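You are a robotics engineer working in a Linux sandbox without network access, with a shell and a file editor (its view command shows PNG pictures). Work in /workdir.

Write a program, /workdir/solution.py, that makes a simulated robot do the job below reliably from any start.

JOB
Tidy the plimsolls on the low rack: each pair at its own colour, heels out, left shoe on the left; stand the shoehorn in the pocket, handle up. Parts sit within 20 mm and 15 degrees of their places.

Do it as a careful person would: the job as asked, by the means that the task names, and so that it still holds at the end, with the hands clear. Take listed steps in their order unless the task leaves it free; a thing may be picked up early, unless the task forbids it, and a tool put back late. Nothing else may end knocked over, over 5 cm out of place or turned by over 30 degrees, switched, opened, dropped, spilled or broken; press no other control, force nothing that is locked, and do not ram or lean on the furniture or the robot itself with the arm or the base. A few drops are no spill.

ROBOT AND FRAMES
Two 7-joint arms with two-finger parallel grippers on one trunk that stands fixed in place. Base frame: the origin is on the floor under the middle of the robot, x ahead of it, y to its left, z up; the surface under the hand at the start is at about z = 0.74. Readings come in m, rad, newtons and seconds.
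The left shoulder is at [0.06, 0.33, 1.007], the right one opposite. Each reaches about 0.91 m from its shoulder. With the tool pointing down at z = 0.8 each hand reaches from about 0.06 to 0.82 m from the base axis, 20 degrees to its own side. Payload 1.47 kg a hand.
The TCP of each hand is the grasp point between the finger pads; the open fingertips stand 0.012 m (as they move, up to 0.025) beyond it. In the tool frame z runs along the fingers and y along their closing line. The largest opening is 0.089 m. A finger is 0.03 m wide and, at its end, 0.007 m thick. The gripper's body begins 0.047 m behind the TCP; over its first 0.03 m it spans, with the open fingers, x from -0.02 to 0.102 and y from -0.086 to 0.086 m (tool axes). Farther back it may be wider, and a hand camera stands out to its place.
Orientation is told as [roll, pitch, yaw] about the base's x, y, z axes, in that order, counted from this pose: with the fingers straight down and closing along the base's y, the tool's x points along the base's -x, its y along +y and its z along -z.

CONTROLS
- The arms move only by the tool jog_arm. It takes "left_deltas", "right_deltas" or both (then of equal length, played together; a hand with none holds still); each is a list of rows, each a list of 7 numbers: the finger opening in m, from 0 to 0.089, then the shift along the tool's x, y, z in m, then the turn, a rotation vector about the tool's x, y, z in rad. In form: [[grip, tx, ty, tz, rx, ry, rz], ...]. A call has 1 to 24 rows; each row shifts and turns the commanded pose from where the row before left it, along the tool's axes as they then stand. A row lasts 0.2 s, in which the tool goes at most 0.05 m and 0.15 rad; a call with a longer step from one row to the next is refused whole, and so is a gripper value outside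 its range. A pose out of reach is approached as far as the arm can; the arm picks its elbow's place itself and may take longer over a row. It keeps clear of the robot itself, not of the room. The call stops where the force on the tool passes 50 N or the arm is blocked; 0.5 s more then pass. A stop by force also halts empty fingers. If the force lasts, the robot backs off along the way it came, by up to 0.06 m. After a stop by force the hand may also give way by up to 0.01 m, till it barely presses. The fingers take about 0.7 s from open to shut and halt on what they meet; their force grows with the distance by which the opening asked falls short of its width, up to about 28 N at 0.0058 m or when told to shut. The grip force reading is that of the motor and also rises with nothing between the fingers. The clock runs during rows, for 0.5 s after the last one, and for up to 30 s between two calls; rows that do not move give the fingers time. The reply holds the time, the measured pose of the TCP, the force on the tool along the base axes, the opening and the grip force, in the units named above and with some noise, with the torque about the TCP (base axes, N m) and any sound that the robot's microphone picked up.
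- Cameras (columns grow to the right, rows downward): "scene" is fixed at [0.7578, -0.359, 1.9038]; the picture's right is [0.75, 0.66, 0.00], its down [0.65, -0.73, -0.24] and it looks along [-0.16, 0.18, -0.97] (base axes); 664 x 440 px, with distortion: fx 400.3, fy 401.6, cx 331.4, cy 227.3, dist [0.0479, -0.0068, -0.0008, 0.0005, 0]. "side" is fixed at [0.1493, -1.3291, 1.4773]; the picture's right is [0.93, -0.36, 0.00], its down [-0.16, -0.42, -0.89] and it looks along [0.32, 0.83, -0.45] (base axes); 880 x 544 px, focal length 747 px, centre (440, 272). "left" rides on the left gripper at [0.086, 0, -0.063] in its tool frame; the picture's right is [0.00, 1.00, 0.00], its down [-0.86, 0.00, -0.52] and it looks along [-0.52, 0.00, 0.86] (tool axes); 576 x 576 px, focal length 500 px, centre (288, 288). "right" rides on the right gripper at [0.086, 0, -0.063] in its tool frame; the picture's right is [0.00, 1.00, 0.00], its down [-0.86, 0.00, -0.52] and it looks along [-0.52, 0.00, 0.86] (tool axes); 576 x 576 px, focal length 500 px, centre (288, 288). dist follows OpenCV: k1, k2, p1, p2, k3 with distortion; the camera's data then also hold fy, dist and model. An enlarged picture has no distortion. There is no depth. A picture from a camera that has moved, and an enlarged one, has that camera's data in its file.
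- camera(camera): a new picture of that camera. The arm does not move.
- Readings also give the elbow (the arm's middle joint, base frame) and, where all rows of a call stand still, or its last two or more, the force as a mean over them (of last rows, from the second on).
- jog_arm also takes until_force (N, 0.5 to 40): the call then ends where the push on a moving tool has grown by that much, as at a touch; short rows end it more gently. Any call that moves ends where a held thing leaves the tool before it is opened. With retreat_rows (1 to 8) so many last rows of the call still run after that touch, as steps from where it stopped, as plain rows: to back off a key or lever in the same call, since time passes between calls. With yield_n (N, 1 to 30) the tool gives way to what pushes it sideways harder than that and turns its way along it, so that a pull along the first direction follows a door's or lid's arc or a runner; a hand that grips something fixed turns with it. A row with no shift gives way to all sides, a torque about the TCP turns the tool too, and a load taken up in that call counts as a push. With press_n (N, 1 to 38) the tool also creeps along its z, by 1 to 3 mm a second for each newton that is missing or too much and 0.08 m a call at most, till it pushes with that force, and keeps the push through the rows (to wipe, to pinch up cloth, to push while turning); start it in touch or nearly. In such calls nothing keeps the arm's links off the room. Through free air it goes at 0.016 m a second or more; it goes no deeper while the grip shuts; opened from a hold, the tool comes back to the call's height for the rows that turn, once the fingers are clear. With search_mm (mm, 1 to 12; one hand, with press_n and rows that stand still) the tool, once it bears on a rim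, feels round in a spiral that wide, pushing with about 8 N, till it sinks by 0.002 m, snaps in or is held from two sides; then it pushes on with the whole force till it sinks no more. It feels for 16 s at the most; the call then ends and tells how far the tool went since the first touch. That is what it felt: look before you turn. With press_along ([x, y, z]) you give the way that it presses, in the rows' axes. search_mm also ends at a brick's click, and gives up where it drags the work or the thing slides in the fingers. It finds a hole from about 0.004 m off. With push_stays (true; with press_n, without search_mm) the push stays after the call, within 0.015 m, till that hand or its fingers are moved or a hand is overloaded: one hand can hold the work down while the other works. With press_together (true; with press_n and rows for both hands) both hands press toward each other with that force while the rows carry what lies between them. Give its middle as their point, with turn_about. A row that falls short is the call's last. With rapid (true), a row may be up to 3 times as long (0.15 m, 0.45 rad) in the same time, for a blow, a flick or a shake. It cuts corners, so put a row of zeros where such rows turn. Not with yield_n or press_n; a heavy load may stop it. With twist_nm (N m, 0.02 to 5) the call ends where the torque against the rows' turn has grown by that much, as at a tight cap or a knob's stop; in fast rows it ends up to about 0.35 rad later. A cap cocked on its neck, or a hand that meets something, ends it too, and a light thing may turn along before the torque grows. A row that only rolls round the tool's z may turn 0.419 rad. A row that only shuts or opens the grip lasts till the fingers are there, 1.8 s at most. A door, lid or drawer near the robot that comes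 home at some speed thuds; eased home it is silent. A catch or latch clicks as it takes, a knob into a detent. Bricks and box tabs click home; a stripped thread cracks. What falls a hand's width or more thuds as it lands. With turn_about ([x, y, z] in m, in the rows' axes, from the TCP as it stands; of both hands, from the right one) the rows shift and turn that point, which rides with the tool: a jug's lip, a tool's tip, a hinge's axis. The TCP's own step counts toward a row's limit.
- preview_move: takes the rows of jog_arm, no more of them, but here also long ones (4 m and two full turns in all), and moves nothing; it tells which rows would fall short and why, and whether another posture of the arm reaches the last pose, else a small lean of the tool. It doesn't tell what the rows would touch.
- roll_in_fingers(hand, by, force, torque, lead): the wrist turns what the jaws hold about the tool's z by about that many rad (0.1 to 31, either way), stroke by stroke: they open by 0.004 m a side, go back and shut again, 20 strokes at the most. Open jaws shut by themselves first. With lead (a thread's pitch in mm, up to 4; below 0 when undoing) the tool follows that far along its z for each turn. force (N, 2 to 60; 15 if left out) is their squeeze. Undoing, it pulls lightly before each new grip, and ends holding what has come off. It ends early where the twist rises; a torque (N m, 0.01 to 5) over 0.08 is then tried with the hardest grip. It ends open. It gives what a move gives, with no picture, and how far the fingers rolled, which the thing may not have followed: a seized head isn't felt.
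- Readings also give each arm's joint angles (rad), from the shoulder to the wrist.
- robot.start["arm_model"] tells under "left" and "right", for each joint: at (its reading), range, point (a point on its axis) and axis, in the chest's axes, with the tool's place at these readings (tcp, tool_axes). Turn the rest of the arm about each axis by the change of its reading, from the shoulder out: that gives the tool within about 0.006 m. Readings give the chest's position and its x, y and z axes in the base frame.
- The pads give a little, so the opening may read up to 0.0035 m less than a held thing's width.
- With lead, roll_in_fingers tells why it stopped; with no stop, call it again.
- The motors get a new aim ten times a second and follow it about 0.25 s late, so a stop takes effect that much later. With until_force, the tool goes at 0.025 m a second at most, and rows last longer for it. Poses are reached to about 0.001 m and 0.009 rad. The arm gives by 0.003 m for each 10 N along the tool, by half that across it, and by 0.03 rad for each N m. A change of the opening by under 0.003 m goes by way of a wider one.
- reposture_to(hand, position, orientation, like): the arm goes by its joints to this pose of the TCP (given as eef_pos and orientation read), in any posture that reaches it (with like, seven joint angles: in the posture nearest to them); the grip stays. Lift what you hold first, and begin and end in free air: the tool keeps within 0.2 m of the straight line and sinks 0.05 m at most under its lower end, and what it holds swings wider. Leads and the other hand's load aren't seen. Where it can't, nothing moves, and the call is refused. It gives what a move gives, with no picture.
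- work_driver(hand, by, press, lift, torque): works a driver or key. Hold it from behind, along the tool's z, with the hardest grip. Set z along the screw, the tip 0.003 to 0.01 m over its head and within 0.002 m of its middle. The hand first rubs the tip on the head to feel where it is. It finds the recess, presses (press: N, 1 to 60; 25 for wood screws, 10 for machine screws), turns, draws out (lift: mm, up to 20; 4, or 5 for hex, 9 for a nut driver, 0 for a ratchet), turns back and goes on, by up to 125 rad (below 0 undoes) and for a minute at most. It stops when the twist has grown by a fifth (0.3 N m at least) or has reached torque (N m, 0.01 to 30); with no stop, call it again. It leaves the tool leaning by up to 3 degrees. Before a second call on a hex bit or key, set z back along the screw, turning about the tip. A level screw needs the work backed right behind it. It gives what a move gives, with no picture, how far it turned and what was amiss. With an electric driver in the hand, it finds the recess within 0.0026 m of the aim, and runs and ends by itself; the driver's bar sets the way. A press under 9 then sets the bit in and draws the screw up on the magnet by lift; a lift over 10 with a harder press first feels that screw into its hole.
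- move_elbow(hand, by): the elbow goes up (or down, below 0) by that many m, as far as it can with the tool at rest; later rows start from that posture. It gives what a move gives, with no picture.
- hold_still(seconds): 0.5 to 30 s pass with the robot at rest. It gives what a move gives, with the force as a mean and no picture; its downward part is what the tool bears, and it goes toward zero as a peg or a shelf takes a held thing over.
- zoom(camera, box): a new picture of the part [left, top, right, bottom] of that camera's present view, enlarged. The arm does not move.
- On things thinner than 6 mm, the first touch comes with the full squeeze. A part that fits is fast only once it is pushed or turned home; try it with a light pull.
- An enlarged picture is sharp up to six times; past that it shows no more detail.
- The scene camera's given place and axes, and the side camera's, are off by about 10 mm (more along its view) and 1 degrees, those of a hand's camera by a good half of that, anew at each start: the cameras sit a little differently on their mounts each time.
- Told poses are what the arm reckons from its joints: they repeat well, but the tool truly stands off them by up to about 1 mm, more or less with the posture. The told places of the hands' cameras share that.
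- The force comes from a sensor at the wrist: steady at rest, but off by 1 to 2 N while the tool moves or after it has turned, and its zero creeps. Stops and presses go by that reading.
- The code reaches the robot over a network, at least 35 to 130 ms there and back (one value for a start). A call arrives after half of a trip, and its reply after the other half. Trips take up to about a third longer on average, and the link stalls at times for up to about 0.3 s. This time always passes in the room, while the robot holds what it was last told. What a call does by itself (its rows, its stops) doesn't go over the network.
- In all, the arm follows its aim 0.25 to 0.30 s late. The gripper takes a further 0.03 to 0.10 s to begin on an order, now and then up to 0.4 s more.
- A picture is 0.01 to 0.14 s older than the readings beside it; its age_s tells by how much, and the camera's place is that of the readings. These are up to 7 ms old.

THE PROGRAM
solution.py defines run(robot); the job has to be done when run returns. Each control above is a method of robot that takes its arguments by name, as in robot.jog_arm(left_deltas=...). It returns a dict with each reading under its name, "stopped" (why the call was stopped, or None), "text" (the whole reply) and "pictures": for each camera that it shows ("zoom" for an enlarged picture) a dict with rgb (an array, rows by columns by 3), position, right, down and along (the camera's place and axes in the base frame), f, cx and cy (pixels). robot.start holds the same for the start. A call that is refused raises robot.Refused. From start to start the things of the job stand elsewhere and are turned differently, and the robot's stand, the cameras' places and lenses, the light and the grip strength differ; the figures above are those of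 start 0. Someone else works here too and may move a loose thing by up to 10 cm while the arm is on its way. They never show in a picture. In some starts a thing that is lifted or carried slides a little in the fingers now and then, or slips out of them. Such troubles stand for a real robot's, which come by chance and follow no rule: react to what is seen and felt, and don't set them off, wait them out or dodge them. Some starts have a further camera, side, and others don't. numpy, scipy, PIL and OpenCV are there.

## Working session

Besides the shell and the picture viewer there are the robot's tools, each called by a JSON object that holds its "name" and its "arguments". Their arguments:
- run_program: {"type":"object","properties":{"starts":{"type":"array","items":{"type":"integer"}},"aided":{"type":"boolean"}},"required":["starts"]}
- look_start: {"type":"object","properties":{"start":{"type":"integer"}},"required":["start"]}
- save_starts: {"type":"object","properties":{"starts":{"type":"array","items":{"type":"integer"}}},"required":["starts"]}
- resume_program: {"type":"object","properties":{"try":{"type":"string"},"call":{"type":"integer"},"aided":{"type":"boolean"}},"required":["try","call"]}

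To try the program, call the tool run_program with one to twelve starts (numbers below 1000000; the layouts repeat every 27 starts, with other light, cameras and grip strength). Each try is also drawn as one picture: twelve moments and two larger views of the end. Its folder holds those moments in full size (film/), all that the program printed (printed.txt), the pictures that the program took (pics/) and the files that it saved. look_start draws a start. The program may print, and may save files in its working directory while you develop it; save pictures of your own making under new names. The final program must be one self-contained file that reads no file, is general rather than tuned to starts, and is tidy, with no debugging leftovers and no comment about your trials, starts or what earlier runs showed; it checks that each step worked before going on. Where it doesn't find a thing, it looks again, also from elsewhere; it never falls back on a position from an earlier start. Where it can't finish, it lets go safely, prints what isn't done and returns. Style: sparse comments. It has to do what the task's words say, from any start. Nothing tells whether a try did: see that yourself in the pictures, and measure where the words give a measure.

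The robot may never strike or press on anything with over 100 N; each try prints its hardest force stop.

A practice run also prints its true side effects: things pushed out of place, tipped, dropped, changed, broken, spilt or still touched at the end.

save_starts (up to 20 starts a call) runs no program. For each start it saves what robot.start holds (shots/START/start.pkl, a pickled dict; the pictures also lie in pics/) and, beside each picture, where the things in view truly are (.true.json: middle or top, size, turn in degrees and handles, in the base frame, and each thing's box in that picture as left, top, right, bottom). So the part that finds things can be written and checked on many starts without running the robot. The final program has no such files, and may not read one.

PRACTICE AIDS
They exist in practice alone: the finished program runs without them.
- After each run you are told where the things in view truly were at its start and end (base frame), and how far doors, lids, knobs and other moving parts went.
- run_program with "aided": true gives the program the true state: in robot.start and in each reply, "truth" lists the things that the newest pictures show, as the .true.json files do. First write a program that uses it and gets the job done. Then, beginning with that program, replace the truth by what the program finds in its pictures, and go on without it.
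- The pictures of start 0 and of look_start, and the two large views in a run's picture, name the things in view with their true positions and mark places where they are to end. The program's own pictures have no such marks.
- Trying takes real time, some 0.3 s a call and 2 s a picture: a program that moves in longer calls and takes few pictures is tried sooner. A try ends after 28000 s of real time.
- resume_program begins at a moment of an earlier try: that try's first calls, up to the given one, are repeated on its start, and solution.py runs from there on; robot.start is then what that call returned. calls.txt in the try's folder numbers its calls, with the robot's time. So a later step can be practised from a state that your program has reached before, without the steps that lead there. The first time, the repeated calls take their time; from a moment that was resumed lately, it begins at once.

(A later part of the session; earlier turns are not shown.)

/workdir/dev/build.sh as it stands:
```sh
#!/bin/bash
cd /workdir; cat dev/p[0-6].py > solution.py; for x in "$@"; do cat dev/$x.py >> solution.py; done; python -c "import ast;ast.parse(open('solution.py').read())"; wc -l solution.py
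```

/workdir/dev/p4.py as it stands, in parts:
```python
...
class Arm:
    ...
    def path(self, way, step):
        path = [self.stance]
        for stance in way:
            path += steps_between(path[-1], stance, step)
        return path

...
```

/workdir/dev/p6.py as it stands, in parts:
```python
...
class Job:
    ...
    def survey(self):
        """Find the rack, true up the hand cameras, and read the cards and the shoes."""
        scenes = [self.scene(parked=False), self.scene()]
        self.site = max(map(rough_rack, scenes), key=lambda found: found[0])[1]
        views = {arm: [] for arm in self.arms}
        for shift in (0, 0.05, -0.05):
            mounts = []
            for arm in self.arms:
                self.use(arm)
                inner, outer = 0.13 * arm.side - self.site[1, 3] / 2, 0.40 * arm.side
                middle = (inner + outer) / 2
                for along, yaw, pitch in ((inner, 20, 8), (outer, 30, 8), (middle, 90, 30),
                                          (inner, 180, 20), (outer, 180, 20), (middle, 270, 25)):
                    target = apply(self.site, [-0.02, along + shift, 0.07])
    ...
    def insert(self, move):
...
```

View /workdir/pics/a.png

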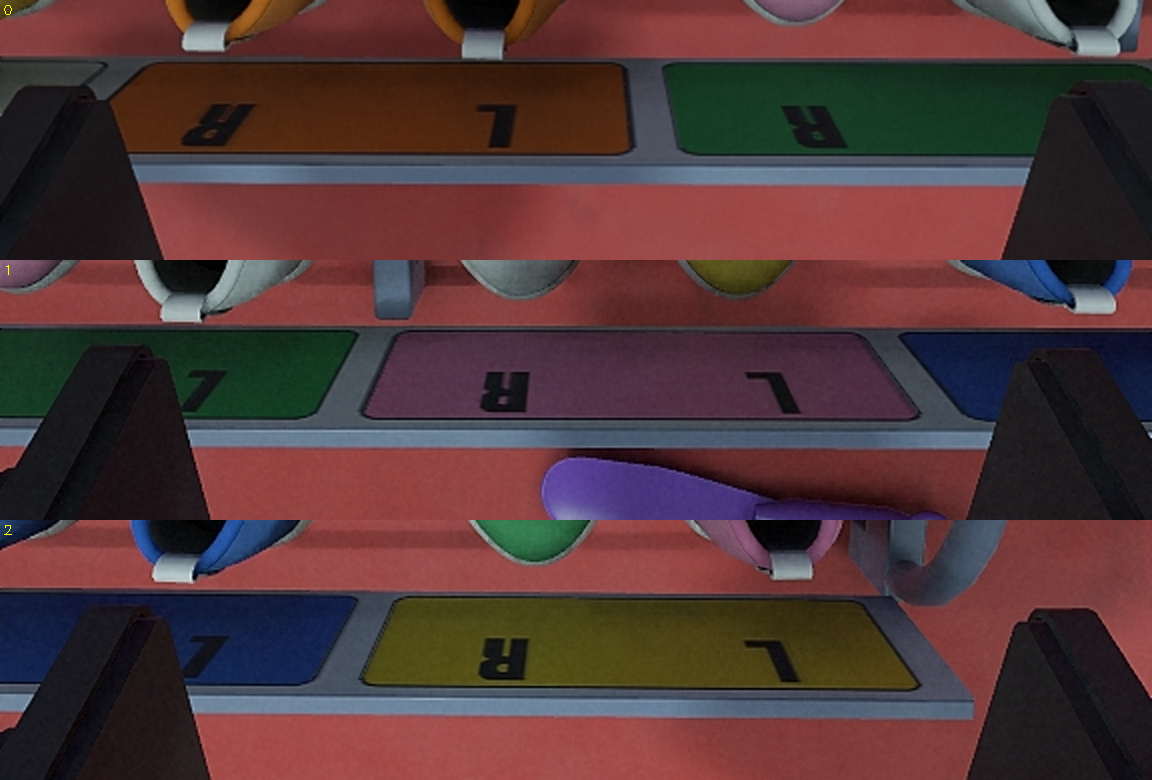

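```bash
cd /workdir && python - <<'E'
import sys; sys.path.insert(0,'dev'); from sub import *
sub('p6',"for shift in (0, 0.05, -0.05):","for shift in (0, 0.05, -0.05, 0.15, -0.15):")
E
cat dev/dbg.py | head -70; dev/build.sh dbg
```

```text
# ================= practice-only tracing
import time as _time, traceback as _tb
np.set_printoptions(precision=3, suppress=True, linewidth=220)
_F = open("trace.txt", "w"); _T0 = _time.time(); _S = dict(t=0, n=0, truth=None); _EV = []
INJECT = 0; _RN = np.random.default_rng()
def _log(*a): print("%5.0f #%d" % (_S["t"], _S["n"]), *a, file=_F, flush=True)
def _ev(*a): _log("!!", *a); _EV.append("#%d " % _S["n"] + " ".join(map(str, a)))
def _p(P): return "None" if P is None else "%s y%.0f t%.0f" % (P[:3, 3].round(3), heading(P[:, 0]), tilt(P[:, 2]))
def _true(thing):
    c = [t for t in _S["truth"] or [] if t["name"] == ("shoehorn" if thing.name == "shoehorn" else thing.colour + " plimsoll")]
    if not c or thing.pose is None: return str([(t["centre"], t["yaw"], t["tilt"]) for t in c])
    t = min(c, key=lambda t: norm(t["centre"] - thing.centre()))
    return "true %s y%s t%s d%s" % (t["centre"], t["yaw"], t["tilt"], ((thing.centre() - t["centre"]) * 1000).round())
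class _R:
    def __init__(s, r): s.r = r; s.start = r.start; s.Refused = r.Refused
    def __getattr__(s, n):
        def f(**k):
            key = "left_deltas" if "left_deltas" in k else "right_deltas"
            if INJECT and n == "jog_arm" and k[key][0][0] == 0 and len(k[key]) > 2 and "until_force" not in k and _RN.random() < INJECT and not _S.get("busy"):
                _S["busy"] = 1; rows = k[key][:_RN.integers(1, len(k[key]) + 1)]; _ev("INJECT", len(rows), len(k[key])); _N["inject"] += 1
                f(**{key: rows}); f(**{key: [[.06] + [0] * 6] * 6}); r = f(**{key: [[.001] + [0] * 6]}); _S["busy"] = 0
                return r
            _S["n"] += 1
            try: r = getattr(s.r, n)(**k)
            except s.Refused as e: _ev("REFUSED", n, str(e)[:150]); raise
            _S["t"] = r.get("time", _S["t"])
            if n == "camera": _S["truth"] = r.get("truth"); return r
            x = {a: b for a, b in r.items() if "short" in a or "reach" in a}
            if n == "preview_move":
                if any("fall short" in a for a in x): _ev("preview", str(list(x.values()))[:110]); _log(r["text"][:600])
                return r
            h = k.get("hand") or ("left" if "left_deltas" in k else "right")
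            if x: _ev("short", str(list(x.values()))[:110])
            _log("   ", n[:4], h[0], len(k.get(h + "_deltas", [])), np.array(r[h + "_eef_pos"]), np.degrees(r[h + "_orientation"])[::-1].round(), "j", np.round(r[h + "_joint angles"], 1), "w", r[h + "_width"], "F", r[h + "_force"], (r["stopped"] or "")[:90])
            if r["stopped"] and "as was asked" not in r["stopped"]: _ev("STOP", r["stopped"][:90])
            return r
        return f
def _wrap(cls, name, after=None, before=None):
    f = getattr(cls, name)
    def g(self, *a, **k):
        if before: before(self, *a)
        r = f(self, *a, **k)
        if after: after(self, r, *a)
        return r
    setattr(cls, name, g)
_N = Counter()
def _mv(j, m):
    _N["moves"] += 1
    _log("MOVE", m.thing.name, m.arm.name, np.array(m.grasp.key), "cost %.0f" % m.cost, _p(np.linalg.inv(j.site) @ m.thing.pose), "->", _p(np.linalg.inv(j.site) @ m.goal), "real %.0f" % (_time.time() - _T0))
_wrap(Job, "perform", before=_mv)
_wrap(Arm, "straighten", before=lambda a: _N.update(["straighten"]))
_wrap(Job, "survey", after=lambda j, r: _log("SURVEY", _p(j.rack), j.order, [(a.mount * 1000).round(1) for a in j.arms], "lost", [t.name for t in j.things if t.lost]))
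_wrap(Job, "find", after=lambda j, r, t, *a: (_log if t is j.horn and r and t.flat else _ev)("find", t.name, r, "flat" if t.flat else "askew", _p(None if t.pose is None else np.linalg.inv(j.site) @ t.pose), _true(t)[-22:]))
_wrap(Matcher, "search", after=lambda m, r, n: _log("  search", m.thing.name, n, _p(r[0]), round(r[1], 2)))
_wrap(Matcher, "scores", after=lambda m, r, n: _S.update(sc="mid %.2f max %.2f@%d" % (r[len(r) // 2], r.max(), r.argmax())) or len(r) > 500 and _log("   scores", _S["sc"]))
_wrap(Job, "confirm", before=lambda *a: _S.update(sc="label"), after=lambda j, r, t, a: (_log if r else _ev)("  confirm", t.name, r, _true(t), _S["sc"]))
_wrap(Job, "pick_up", after=lambda j, r, m: r or _ev("pick failed", m.thing.name))
_wrap(Job, "set_down", after=lambda j, r, m: (_log if r and (m.thing is j.horn or not m.thing.lost and within(m.goal, m.thing.pose, .007, 5)) else _ev)("  set", m.thing.name, r, "lost" * int(m.thing.lost), _p(np.linalg.inv(m.goal) @ m.thing.pose), _true(m.thing)[-22:]))
_wrap(Shoe, "slide", after=lambda s, r, *a: _ev("  slide NONE") if r is None else (_ev if norm(r / [.008, .01, 10]) > 1 else _log)("  slide", s.name, (r * [1000, 1000, 1]).round(1)))
_wrap(Job, "lower", after=lambda j, r, a, s: (_log if r else _ev)("  lower", r, round(1000 * (a.stance[2] - s[2]))))
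def _rg(h, r, v, hand):
    P = h.pose; h.pose = hand @ h.grip; d = np.linalg.inv(_S["grip"]) @ h.grip
    (_log if r and within(d, np.eye(4), .001, .5) else _ev)("  regauge", r, _p(d), _true(h)); h.pose = P
_wrap(Horn, "regauge", before=lambda h, *a: _S.update(grip=h.grip), after=_rg)
_wrap(Job, "blade_in_pocket", after=lambda j, r, v: (_log if r else _ev)("  blade in", r))
_wrap(Job, "check_horn", after=lambda j, r: (_log if j.horn_stands else _ev)("  horn stands", j.horn_stands, _true(j.horn)))
_wrap(Job, "locate_pocket", after=lambda j, r: _log("  pocket", j.pocket * 1000))
_wrap(Job, "inspect", after=lambda j, r: (_log if r else _ev)("INSPECT", r))
1702 solution.py
```

{"name": "run_program", "arguments": {"starts": [53003,900091,900047,900011,900051,900059]}}

```text
start 53003: the program ran to its end; ended at 614 s after 369 calls; force stops 0; side effects: none; picture: runs/039_start53003/film.png
truly, at the start (base frame, m): low plimsoll rack middle [0.557, -0.046, 0.806], turned -88.0 degrees; yellow plimsoll middle [0.547, 0.09, 0.819], turned 3.0 degrees; yellow plimsoll middle [0.561, -0.425, 0.819], turned -179.0 degrees; blue plimsoll middle [0.538, 0.184, 0.819], turned -179.0 degrees; blue plimsoll middle [0.538, 0.262, 0.819], turned 180.0 degrees; pink plimsoll middle [0.53, 0.436, 0.819], turned -176.0 degrees; pink plimsoll middle [0.553, -0.159, 0.819], turned 0.0 degrees; green plimsoll middle [0.562, -0.503, 0.819], turned -176.0 degrees; green plimsoll middle [0.539, 0.356, 0.819], turned 4.0 degrees; orange plimsoll middle [0.557, -0.331, 0.819], turned -178.0 degrees; orange plimsoll middle [0.556, -0.253, 0.819], turned 180.0 degrees; white plimsoll middle [0.55, -0.079, 0.818], turned -179.0 degrees; white plimsoll middle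 [0.55, 0.013, 0.819], turned 0.0 degrees; shoehorn middle [0.315, -0.253, 0.747], turned -91.0 degrees; trail shoe middle [0.84, 0.118, 1.017], turned -1.0 degrees; trail shoe middle [0.838, 0.231, 1.017], turned 1.0 degrees
truly, at the end (base frame, m): low plimsoll rack middle [0.557, -0.046, 0.806], turned -88.0 degrees; yellow plimsoll middle [0.534, 0.438, 0.819], turned 4.0 degrees; yellow plimsoll middle [0.536, 0.356, 0.819], turned 2.0 degrees; blue plimsoll middle [0.539, 0.263, 0.819], turned 3.0 degrees; blue plimsoll middle [0.541, 0.184, 0.819], turned 1.0 degrees; pink plimsoll middle [0.543, 0.089, 0.819], turned 2.0 degrees; pink plimsoll middle [0.547, 0.012, 0.819], turned 0.0 degrees; green plimsoll middle [0.549, -0.078, 0.819], turned 3.0 degrees; green plimsoll middle [0.55, -0.163, 0.819], turned 1.0 degrees; orange plimsoll middle [0.555, -0.253, 0.819], turned 3.0 degrees; orange plimsoll middle [0.559, -0.332, 0.819], turned 0.0 degrees; white plimsoll middle [0.56, -0.425, 0.818], turned 3.0 degrees; white plimsoll middle [0.562, -0.507, 0.819], turned 0.0 degrees; shoehorn middle [0.563, -0.579, 0.839], turned -92.0 degrees
The yellow L plimsoll needs another try.
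All plimsolls and the shoehorn are in place.
{'straighten': 4, 'moves': 18} real 839 events 2

start 900091: the program ran to its end; ended at 664 s after 389 calls; force stops 0; side effects: none; picture: runs/039_start900091/film.png
truly, at the start (base frame, m): low plimsoll rack middle [0.671, -0.018, 0.806], turned -86.0 degrees; yellow plimsoll middle [0.657, 0.119, 0.819], turned 5.0 degrees; yellow plimsoll middle [0.687, -0.396, 0.819], turned -177.0 degrees; blue plimsoll middle [0.645, 0.212, 0.819], turned -177.0 degrees; blue plimsoll middle [0.643, 0.29, 0.819], turned -179.0 degrees; pink plimsoll middle [0.629, 0.464, 0.819], turned -174.0 degrees; pink plimsoll middle [0.671, -0.131, 0.819], turned 2.0 degrees; green plimsoll middle [0.691, -0.474, 0.819], turned -174.0 degrees; green plimsoll middle [0.641, 0.384, 0.819], turned 5.0 degrees; orange plimsoll middle [0.68, -0.303, 0.819], turned -176.0 degrees; orange plimsoll middle [0.677, -0.225, 0.819], turned -179.0 degrees; white plimsoll middle [0.666, -0.051, 0.818], turned -178.0 degrees; white plimsoll middle [0.662, 0.041, 0.819], turned 1.0 degrees; shoehorn middle [0.479, -0.272, 0.747], turned -105.0 degrees
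truly, at the end (base frame, m): low plimsoll rack middle [0.671, -0.018, 0.806], turned -86.0 degrees; yellow plimsoll middle [0.634, 0.466, 0.819], turned 5.0 degrees; yellow plimsoll middle [0.639, 0.384, 0.819], turned 3.0 degrees; blue plimsoll middle [0.644, 0.292, 0.819], turned 5.0 degrees; blue plimsoll middle [0.649, 0.213, 0.819], turned 3.0 degrees; pink plimsoll middle [0.656, 0.12, 0.819], turned 5.0 degrees; pink plimsoll middle [0.66, 0.041, 0.819], turned 3.0 degrees; green plimsoll middle [0.666, -0.049, 0.819], turned 5.0 degrees; green plimsoll middle [0.67, -0.133, 0.819], turned 3.0 degrees; orange plimsoll middle [0.675, -0.224, 0.819], turned 5.0 degrees; orange plimsoll middle [0.681, -0.303, 0.819], turned 2.0 degrees; white plimsoll middle [0.686, -0.398, 0.818], turned 4.0 degrees; white plimsoll middle [0.692, -0.477, 0.819], turned 4.0 degrees; shoehorn middle [0.691, -0.55, 0.838], turned -88.0 degrees
The yellow R plimsoll needs another try.
All plimsolls and the shoehorn are in place.
{'straighten': 4, 'moves': 19} real 955 events 3

start 900047: the program ran to its end; ended at 824 s after 468 calls; force stops 0; side effects: none; picture: runs/039_start900047/film.png
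truly, at the start (base frame, m): low plimsoll rack middle [0.557, -0.046, 0.806], turned -88.0 degrees; yellow plimsoll middle [0.547, 0.09, 0.819], turned 3.0 degrees; yellow plimsoll middle [0.561, -0.425, 0.819], turned -179.0 degrees; blue plimsoll middle [0.538, 0.184, 0.819], turned -179.0 degrees; blue plimsoll middle [0.538, 0.262, 0.819], turned 180.0 degrees; pink plimsoll middle [0.53, 0.436, 0.819], turned -176.0 degrees; pink plimsoll middle [0.553, -0.159, 0.819], turned 0.0 degrees; green plimsoll middle [0.562, -0.503, 0.819], turned -176.0 degrees; green plimsoll middle [0.539, 0.356, 0.819], turned 4.0 degrees; orange plimsoll middle [0.557, -0.331, 0.819], turned -178.0 degrees; orange plimsoll middle [0.556, -0.253, 0.819], turned 180.0 degrees; white plimsoll middle [0.55, -0.079, 0.818], turned -179.0 degrees; white plimsoll middle [0.55, 0.013, 0.819], turned 0.0 degrees; shoehorn middle [0.315, -0.253, 0.747], turned -91.0 degrees
truly, at the end (base frame, m): low plimsoll rack middle [0.557, -0.046, 0.806], turned -88.0 degrees; yellow plimsoll middle [0.534, 0.437, 0.819], turned 3.0 degrees; yellow plimsoll middle [0.538, 0.352, 0.819], turned 1.0 degrees; blue plimsoll middle [0.54, 0.265, 0.819], turned 3.0 degrees; blue plimsoll middle [0.542, 0.185, 0.819], turned 1.0 degrees; pink plimsoll middle [0.545, 0.089, 0.819], turned 2.0 degrees; pink plimsoll middle [0.546, 0.013, 0.819], turned 1.0 degrees; green plimsoll middle [0.549, -0.076, 0.819], turned 3.0 degrees; green plimsoll middle [0.554, -0.162, 0.819], turned 0.0 degrees; orange plimsoll middle [0.556, -0.251, 0.819], turned 3.0 degrees; orange plimsoll middle [0.557, -0.331, 0.819], turned 0.0 degrees; white plimsoll middle [0.561, -0.424, 0.818], turned 3.0 degrees; white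 plimsoll middle [0.562, -0.505, 0.819], turned 0.0 degrees; shoehorn middle [0.559, -0.58, 0.838], turned -85.0 degrees
The yellow R plimsoll slipped out of the fingers.
The blue L plimsoll needs another try.
All plimsolls and the shoehorn are in place.
{'straighten': 5, 'moves': 21} real 1172 events 14

start 900011: the program ran to its end; ended at 604 s after 364 calls; force stops 0; side effects: none; picture: runs/039_start900011/film.png
truly, at the start (base frame, m): low plimsoll rack middle [0.617, 0.07, 0.806], turned -90.0 degrees; yellow plimsoll middle [0.613, 0.206, 0.819], turned 1.0 degrees; yellow plimsoll middle [0.607, -0.309, 0.819], turned 178.0 degrees; blue plimsoll middle [0.608, 0.301, 0.819], turned 179.0 degrees; blue plimsoll middle [0.611, 0.378, 0.819], turned 177.0 degrees; pink plimsoll middle [0.61, 0.553, 0.819], turned -178.0 degrees; pink plimsoll middle [0.61, -0.043, 0.819], turned -2.0 degrees; green plimsoll middle [0.605, -0.387, 0.819], turned -178.0 degrees; green plimsoll middle [0.616, 0.473, 0.819], turned 1.0 degrees; orange plimsoll middle [0.606, -0.215, 0.819], turned 180.0 degrees; orange plimsoll middle [0.609, -0.138, 0.819], turned 177.0 degrees; white plimsoll middle [0.61, 0.037, 0.818], turned 178.0 degrees; white plimsoll middle [0.613, 0.129, 0.819], turned -3.0 degrees; shoehorn middle [0.41, -0.09, 0.747], turned -96.0 degrees
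truly, at the end (base frame, m): low plimsoll rack middle [0.617, 0.07, 0.806], turned -90.0 degrees; yellow plimsoll middle [0.612, 0.554, 0.819], turned 2.0 degrees; yellow plimsoll middle [0.612, 0.473, 0.819], turned -1.0 degrees; blue plimsoll middle [0.612, 0.379, 0.819], turned 1.0 degrees; blue plimsoll middle [0.612, 0.3, 0.819], turned -2.0 degrees; pink plimsoll middle [0.609, 0.205, 0.819], turned 0.0 degrees; pink plimsoll middle [0.609, 0.127, 0.819], turned -2.0 degrees; green plimsoll middle [0.608, 0.038, 0.819], turned 0.0 degrees; green plimsoll middle [0.609, -0.045, 0.819], turned -2.0 degrees; orange plimsoll middle [0.606, -0.137, 0.819], turned 1.0 degrees; orange plimsoll middle [0.606, -0.217, 0.819], turned -1.0 degrees; white plimsoll middle [0.606, -0.309, 0.818], turned 0.0 degrees; white plimsoll middle [0.606, -0.39, 0.819], turned 0.0 degrees; shoehorn middle [0.606, -0.463, 0.839], turned -94.0 degrees
All plimsolls and the shoehorn are in place.
{'moves': 17, 'straighten': 5} real 845 events 0

start 900051: the program ran to its end; ended at 731 s after 432 calls; force stops 0; side effects: none; picture: runs/039_start900051/film.png
truly, at the start (base frame, m): low plimsoll rack middle [0.536, 0.056, 0.806], turned -90.0 degrees; yellow plimsoll middle [0.53, 0.193, 0.819], turned 2.0 degrees; yellow plimsoll middle [0.53, -0.323, 0.819], turned 179.0 degrees; blue plimsoll middle [0.524, 0.287, 0.819], turned 180.0 degrees; blue plimsoll middle [0.526, 0.365, 0.819], turned 178.0 degrees; pink plimsoll middle [0.523, 0.539, 0.819], turned -177.0 degrees; pink plimsoll middle [0.53, -0.057, 0.819], turned -1.0 degrees; green plimsoll middle [0.53, -0.401, 0.819], turned -177.0 degrees; green plimsoll middle [0.53, 0.459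, 0.819], turned 2.0 degrees; orange plimsoll middle [0.529, -0.229, 0.819], turned -180.0 degrees; orange plimsoll middle [0.53, -0.151, 0.819], turned 178.0 degrees; white plimsoll middle [0.529, 0.023, 0.818], turned 179.0 degrees; white plimsoll middle [0.531, 0.115, 0.819], turned -2.0 degrees; shoehorn middle [0.371, -0.181, 0.747], turned -75.0 degrees
truly, at the end (base frame, m): low plimsoll rack middle [0.536, 0.056, 0.806], turned -90.0 degrees; yellow plimsoll middle [0.527, 0.54, 0.819], turned 2.0 degrees; yellow plimsoll middle [0.528, 0.458, 0.819], turned 0.0 degrees; blue plimsoll middle [0.528, 0.366, 0.819], turned 2.0 degrees; blue plimsoll middle [0.528, 0.288, 0.819], turned -1.0 degrees; pink plimsoll middle [0.529, 0.192, 0.819], turned 1.0 degrees; pink plimsoll middle [0.529, 0.114, 0.819], turned -1.0 degrees; green plimsoll middle [0.53, 0.026, 0.819], turned 2.0 degrees; green plimsoll middle [0.527, -0.059, 0.819], turned -1.0 degrees; orange plimsoll middle [0.53, -0.15, 0.819], turned 2.0 degrees; orange plimsoll middle [0.529, -0.23, 0.819], turned -1.0 degrees; white plimsoll middle [0.53, -0.321, 0.818], turned 2.0 degrees; white plimsoll middle [0.53, -0.403, 0.819], turned -3.0 degrees; shoehorn middle [0.54, -0.477, 0.838], turned -94.0 degrees
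The shoehorn slipped out of the fingers.
All plimsolls and the shoehorn are in place.
{'moves': 20, 'straighten': 6} real 1047 events 1

start 900059: the program ran to its end; ended at 739 s after 426 calls; force stops 0; side effects: none; picture: runs/039_start900059/film.png
truly, at the start (base frame, m): low plimsoll rack middle [0.582, 0.01, 0.806], turned -92.0 degrees; yellow plimsoll middle [0.582, 0.147, 0.819], turned -1.0 degrees; yellow plimsoll middle [0.559, -0.369, 0.819], turned 177.0 degrees; blue plimsoll middle [0.58, 0.241, 0.819], turned 177.0 degrees; blue plimsoll middle [0.586, 0.319, 0.819], turned 175.0 degrees; pink plimsoll middle [0.59, 0.493, 0.819], turned -180.0 degrees; pink plimsoll middle [0.571, -0.103, 0.819], turned -4.0 degrees; green plimsoll middle [0.556, -0.446, 0.819], turned -180.0 degrees; green plimsoll middle [0.593, 0.413, 0.819], turned -1.0 degrees; orange plimsoll middle [0.562, -0.274, 0.819], turned 178.0 degrees; orange plimsoll middle [0.567, -0.197, 0.819], turned 176.0 degrees; white plimsoll middle [0.573, -0.023, 0.818], turned 177.0 degrees; white plimsoll middle [0.58, 0.069, 0.819], turned -4.0 degrees; shoehorn middle [0.37, -0.181, 0.747], turned -98.0 degrees
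truly, at the end (base frame, m): low plimsoll rack middle [0.582, 0.01, 0.806], turned -92.0 degrees; yellow plimsoll middle [0.594, 0.494, 0.819], turned -1.0 degrees; yellow plimsoll middle [0.591, 0.414, 0.819], turned -3.0 degrees; blue plimsoll middle [0.587, 0.32, 0.819], turned -1.0 degrees; blue plimsoll middle [0.583, 0.241, 0.819], turned -4.0 degrees; pink plimsoll middle [0.58, 0.145, 0.819], turned -1.0 degrees; pink plimsoll middle [0.577, 0.069, 0.819], turned -4.0 degrees; green plimsoll middle [0.573, -0.02, 0.819], turned -1.0 degrees; green plimsoll middle [0.57, -0.103, 0.819], turned -3.0 degrees; orange plimsoll middle [0.565, -0.196, 0.819], turned -2.0 degrees; orange plimsoll middle [0.563, -0.274, 0.819], turned -4.0 degrees; white plimsoll middle [0.559, -0.367, 0.818], turned -2.0 degrees; white plimsoll middle [0.555, -0.448, 0.819], turned -3.0 degrees; shoehorn middle [0.557, -0.522, 0.839], turned -88.0 degrees
All plimsolls and the shoehorn are in place.
{'straighten': 5, 'moves': 17} real 1034 events 1
```

```bash
cd /workdir; for s in 53003 900091 900047 900051 900059; do echo == $s; grep '!!' runs/039_start$s/trace.txt | cut -c1-170; done; grep -B8 -A3 '!!' runs/039_start53003/trace.txt | cut -c1-260 | head -40
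```

```text
== 53003
  322 #196 !! pick failed yellow L plimsoll
  327 #200 !! find yellow L plimsoll True flat [-0.209  0.365  0.   ] y-92 t0 []
== 900091
   86 #46 !!   confirm yellow R plimsoll False [] label
   87 #47 !! pick failed yellow R plimsoll
   94 #51 !! find yellow R plimsoll True flat [-0.001 -0.391  0.045] y180 t0 []
== 900047
   91 #48 !!   slide yellow R plimsoll [  1.6  -3.4 -10.2]
   96 #50 !!   lower False 20
   98 #52 !!   set yellow R plimsoll True lost [-0.    -0.001  0.019] y0 t0 []
  109 #57 !! find yellow L plimsoll True flat [-0.001  0.124  0.045] y2 t0 []
  116 #61 !! find yellow R plimsoll True flat [-0.176 -0.003  0.   ] y-90 t0 []
  126 #66 !! find pink R plimsoll True flat [-0.    -0.125  0.045] y-1 t0 []
  294 #165 !! STOP stopped in row 8 (left hand): the held thing left the tool; the commanded pose is now the 
  316 #178 !! find yellow R plimsoll True flat [-0.171 -0.093  0.   ] y-92 t0 []
  397 #223 !!   slide pink L plimsoll [  8.7   2.5 -42.5]
  406 #229 !!   confirm pink L plimsoll False [] label
  406 #229 !!   set pink L plimsoll True  [ 0.008 -0.01   0.   ] y-3 t0 []
  500 #284 !! pick failed blue L plimsoll
  504 #288 !! find blue L plimsoll True flat [-0.174  0.248  0.   ] y-90 t0 []
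  721 #419 !!   regauge True [-0. -0. -0.] y0 t4 []
== 900051
  609 #362 !! STOP stopped in row 9 (right hand): the held thing left the tool; the commanded pose is now the
== 900059
  191 #102 !! find pink L plimsoll True flat [-0.007  0.471  0.045] y-177 t0 []
  312 #189   set pink L plimsoll True  [-0.001 -0.003  0.   ] y1 t0 []
  312 #189 MOVE yellow L plimsoll left [ -0.012   0.001   0.045 180.      8.      8.   ] cost 187 [-0.176  0.301  0.   ] y-89 t0 -> [-0.002  0.469  0.045] y0 t0 real 424
  316 #191     jog_ l 14 [0.356 0.273 0.945] [92.  8. -8.] j [ 0.1 -0.7  0.1  2.8  0.2  1.  -1.5] w 0.06 F [-0.1, 0.0, -0.3] 
  316 #192   confirm yellow L plimsoll True [] label
  317 #193     jog_ l 4 [0.357 0.273 0.845] [91.  8. -8.] j [ 0.1 -0.5  0.   2.9  0.3  0.6 -1.6] w 0.06 F [-0.1, -0.3, -0.2] 
  320 #194     jog_ l 16 [0.363 0.273 0.807] [91.  8. -8.] j [ 0.2 -0.3  0.   2.9  0.3  0.3 -1.7] w 0.06 F [-0.3, 0.1, 0.1] stopped in row 12 (left hand): the force on the tool changed by as much as was asked; the 
  321 #195     jog_ l 1 [0.363 0.274 0.81 ] [91.  8. -8.] j [ 0.2 -0.3  0.   2.9  0.3  0.4 -1.7] w 0.06 F [0.1, 0.1, -0.1] 
  322 #196     jog_ l 3 [0.353 0.274 0.869] [91.  8. -8.] j [ 0.1 -0.6  0.   2.9  0.2  0.7 -1.6] w 0.06 F [-0.3, -0.1, 0.0] 
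  322 #196 !! pick failed yellow L plimsoll
  324 #197     jog_ l 6 [0.367 0.242 1.015] [92. 15.  0.] j [ 0.1 -0.6 -0.   2.5  0.3  1.2 -1.5] w 0.0888 F [-0.1, 0.3, -0.3] 
  327 #199     jog_ l 12 [0.383 0.263 1.015] [-178.   15.    0.] j [-0.3 -0.8  0.4  2.6  0.3  1.1 -0.1] w 0.0888 F [0.1, 0.3, 0.4] 
  327 #200 !! find yellow L plimsoll True flat [-0.209  0.365  0.   ] y-92 t0 []
  327 #200 MOVE yellow L plimsoll left [ -0.012   0.001   0.045 180.      0.      8.   ] cost 247 [-0.209  0.365  0.   ] y-92 t0 -> [-0.002  0.469  0.045] y0 t0 real 441
  331 #202     jog_ l 14 [0.322 0.336 0.944] [89.  0. -8.] j [ 0.  -0.9 -0.   2.8 -0.   1.1 -1.6] w 0.06 F [0.0, 0.2, 0.0] 
  331 #203   confirm yellow L plimsoll True [] label
```

```bash
cd /workdir && dev/build.sh && cp solution.py dev/solution_040.py && awk 'length>120' solution.py; grep -n "trace\|truth\|open(" solution.py; python -c "print([s%27 for s in (62017,63017,64018,65019,66020,67021,68022,69022,70023,71024,72024,73025)])"
```

```text
1627 solution.py
480:        self.atlases, self.traces = [], []
491:            trace = np.max([maps[p] for p in paints if p in (thing.colour, "gum")], 0)
492:            self.traces.append(cv2.GaussianBlur(trace, (0, 0), 7))
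551:        trace = np.mean([sample(t, v.pixels(spots).reshape(len(reach), -1, 2), 50).ravel()
552:                         for v, t in zip(self.views, self.traces)], 0)
553:        odds = (trace + 1) ** 8
[25, 26, 1, 3, 5, 7, 9, 10, 12, 14, 15, 17]
```

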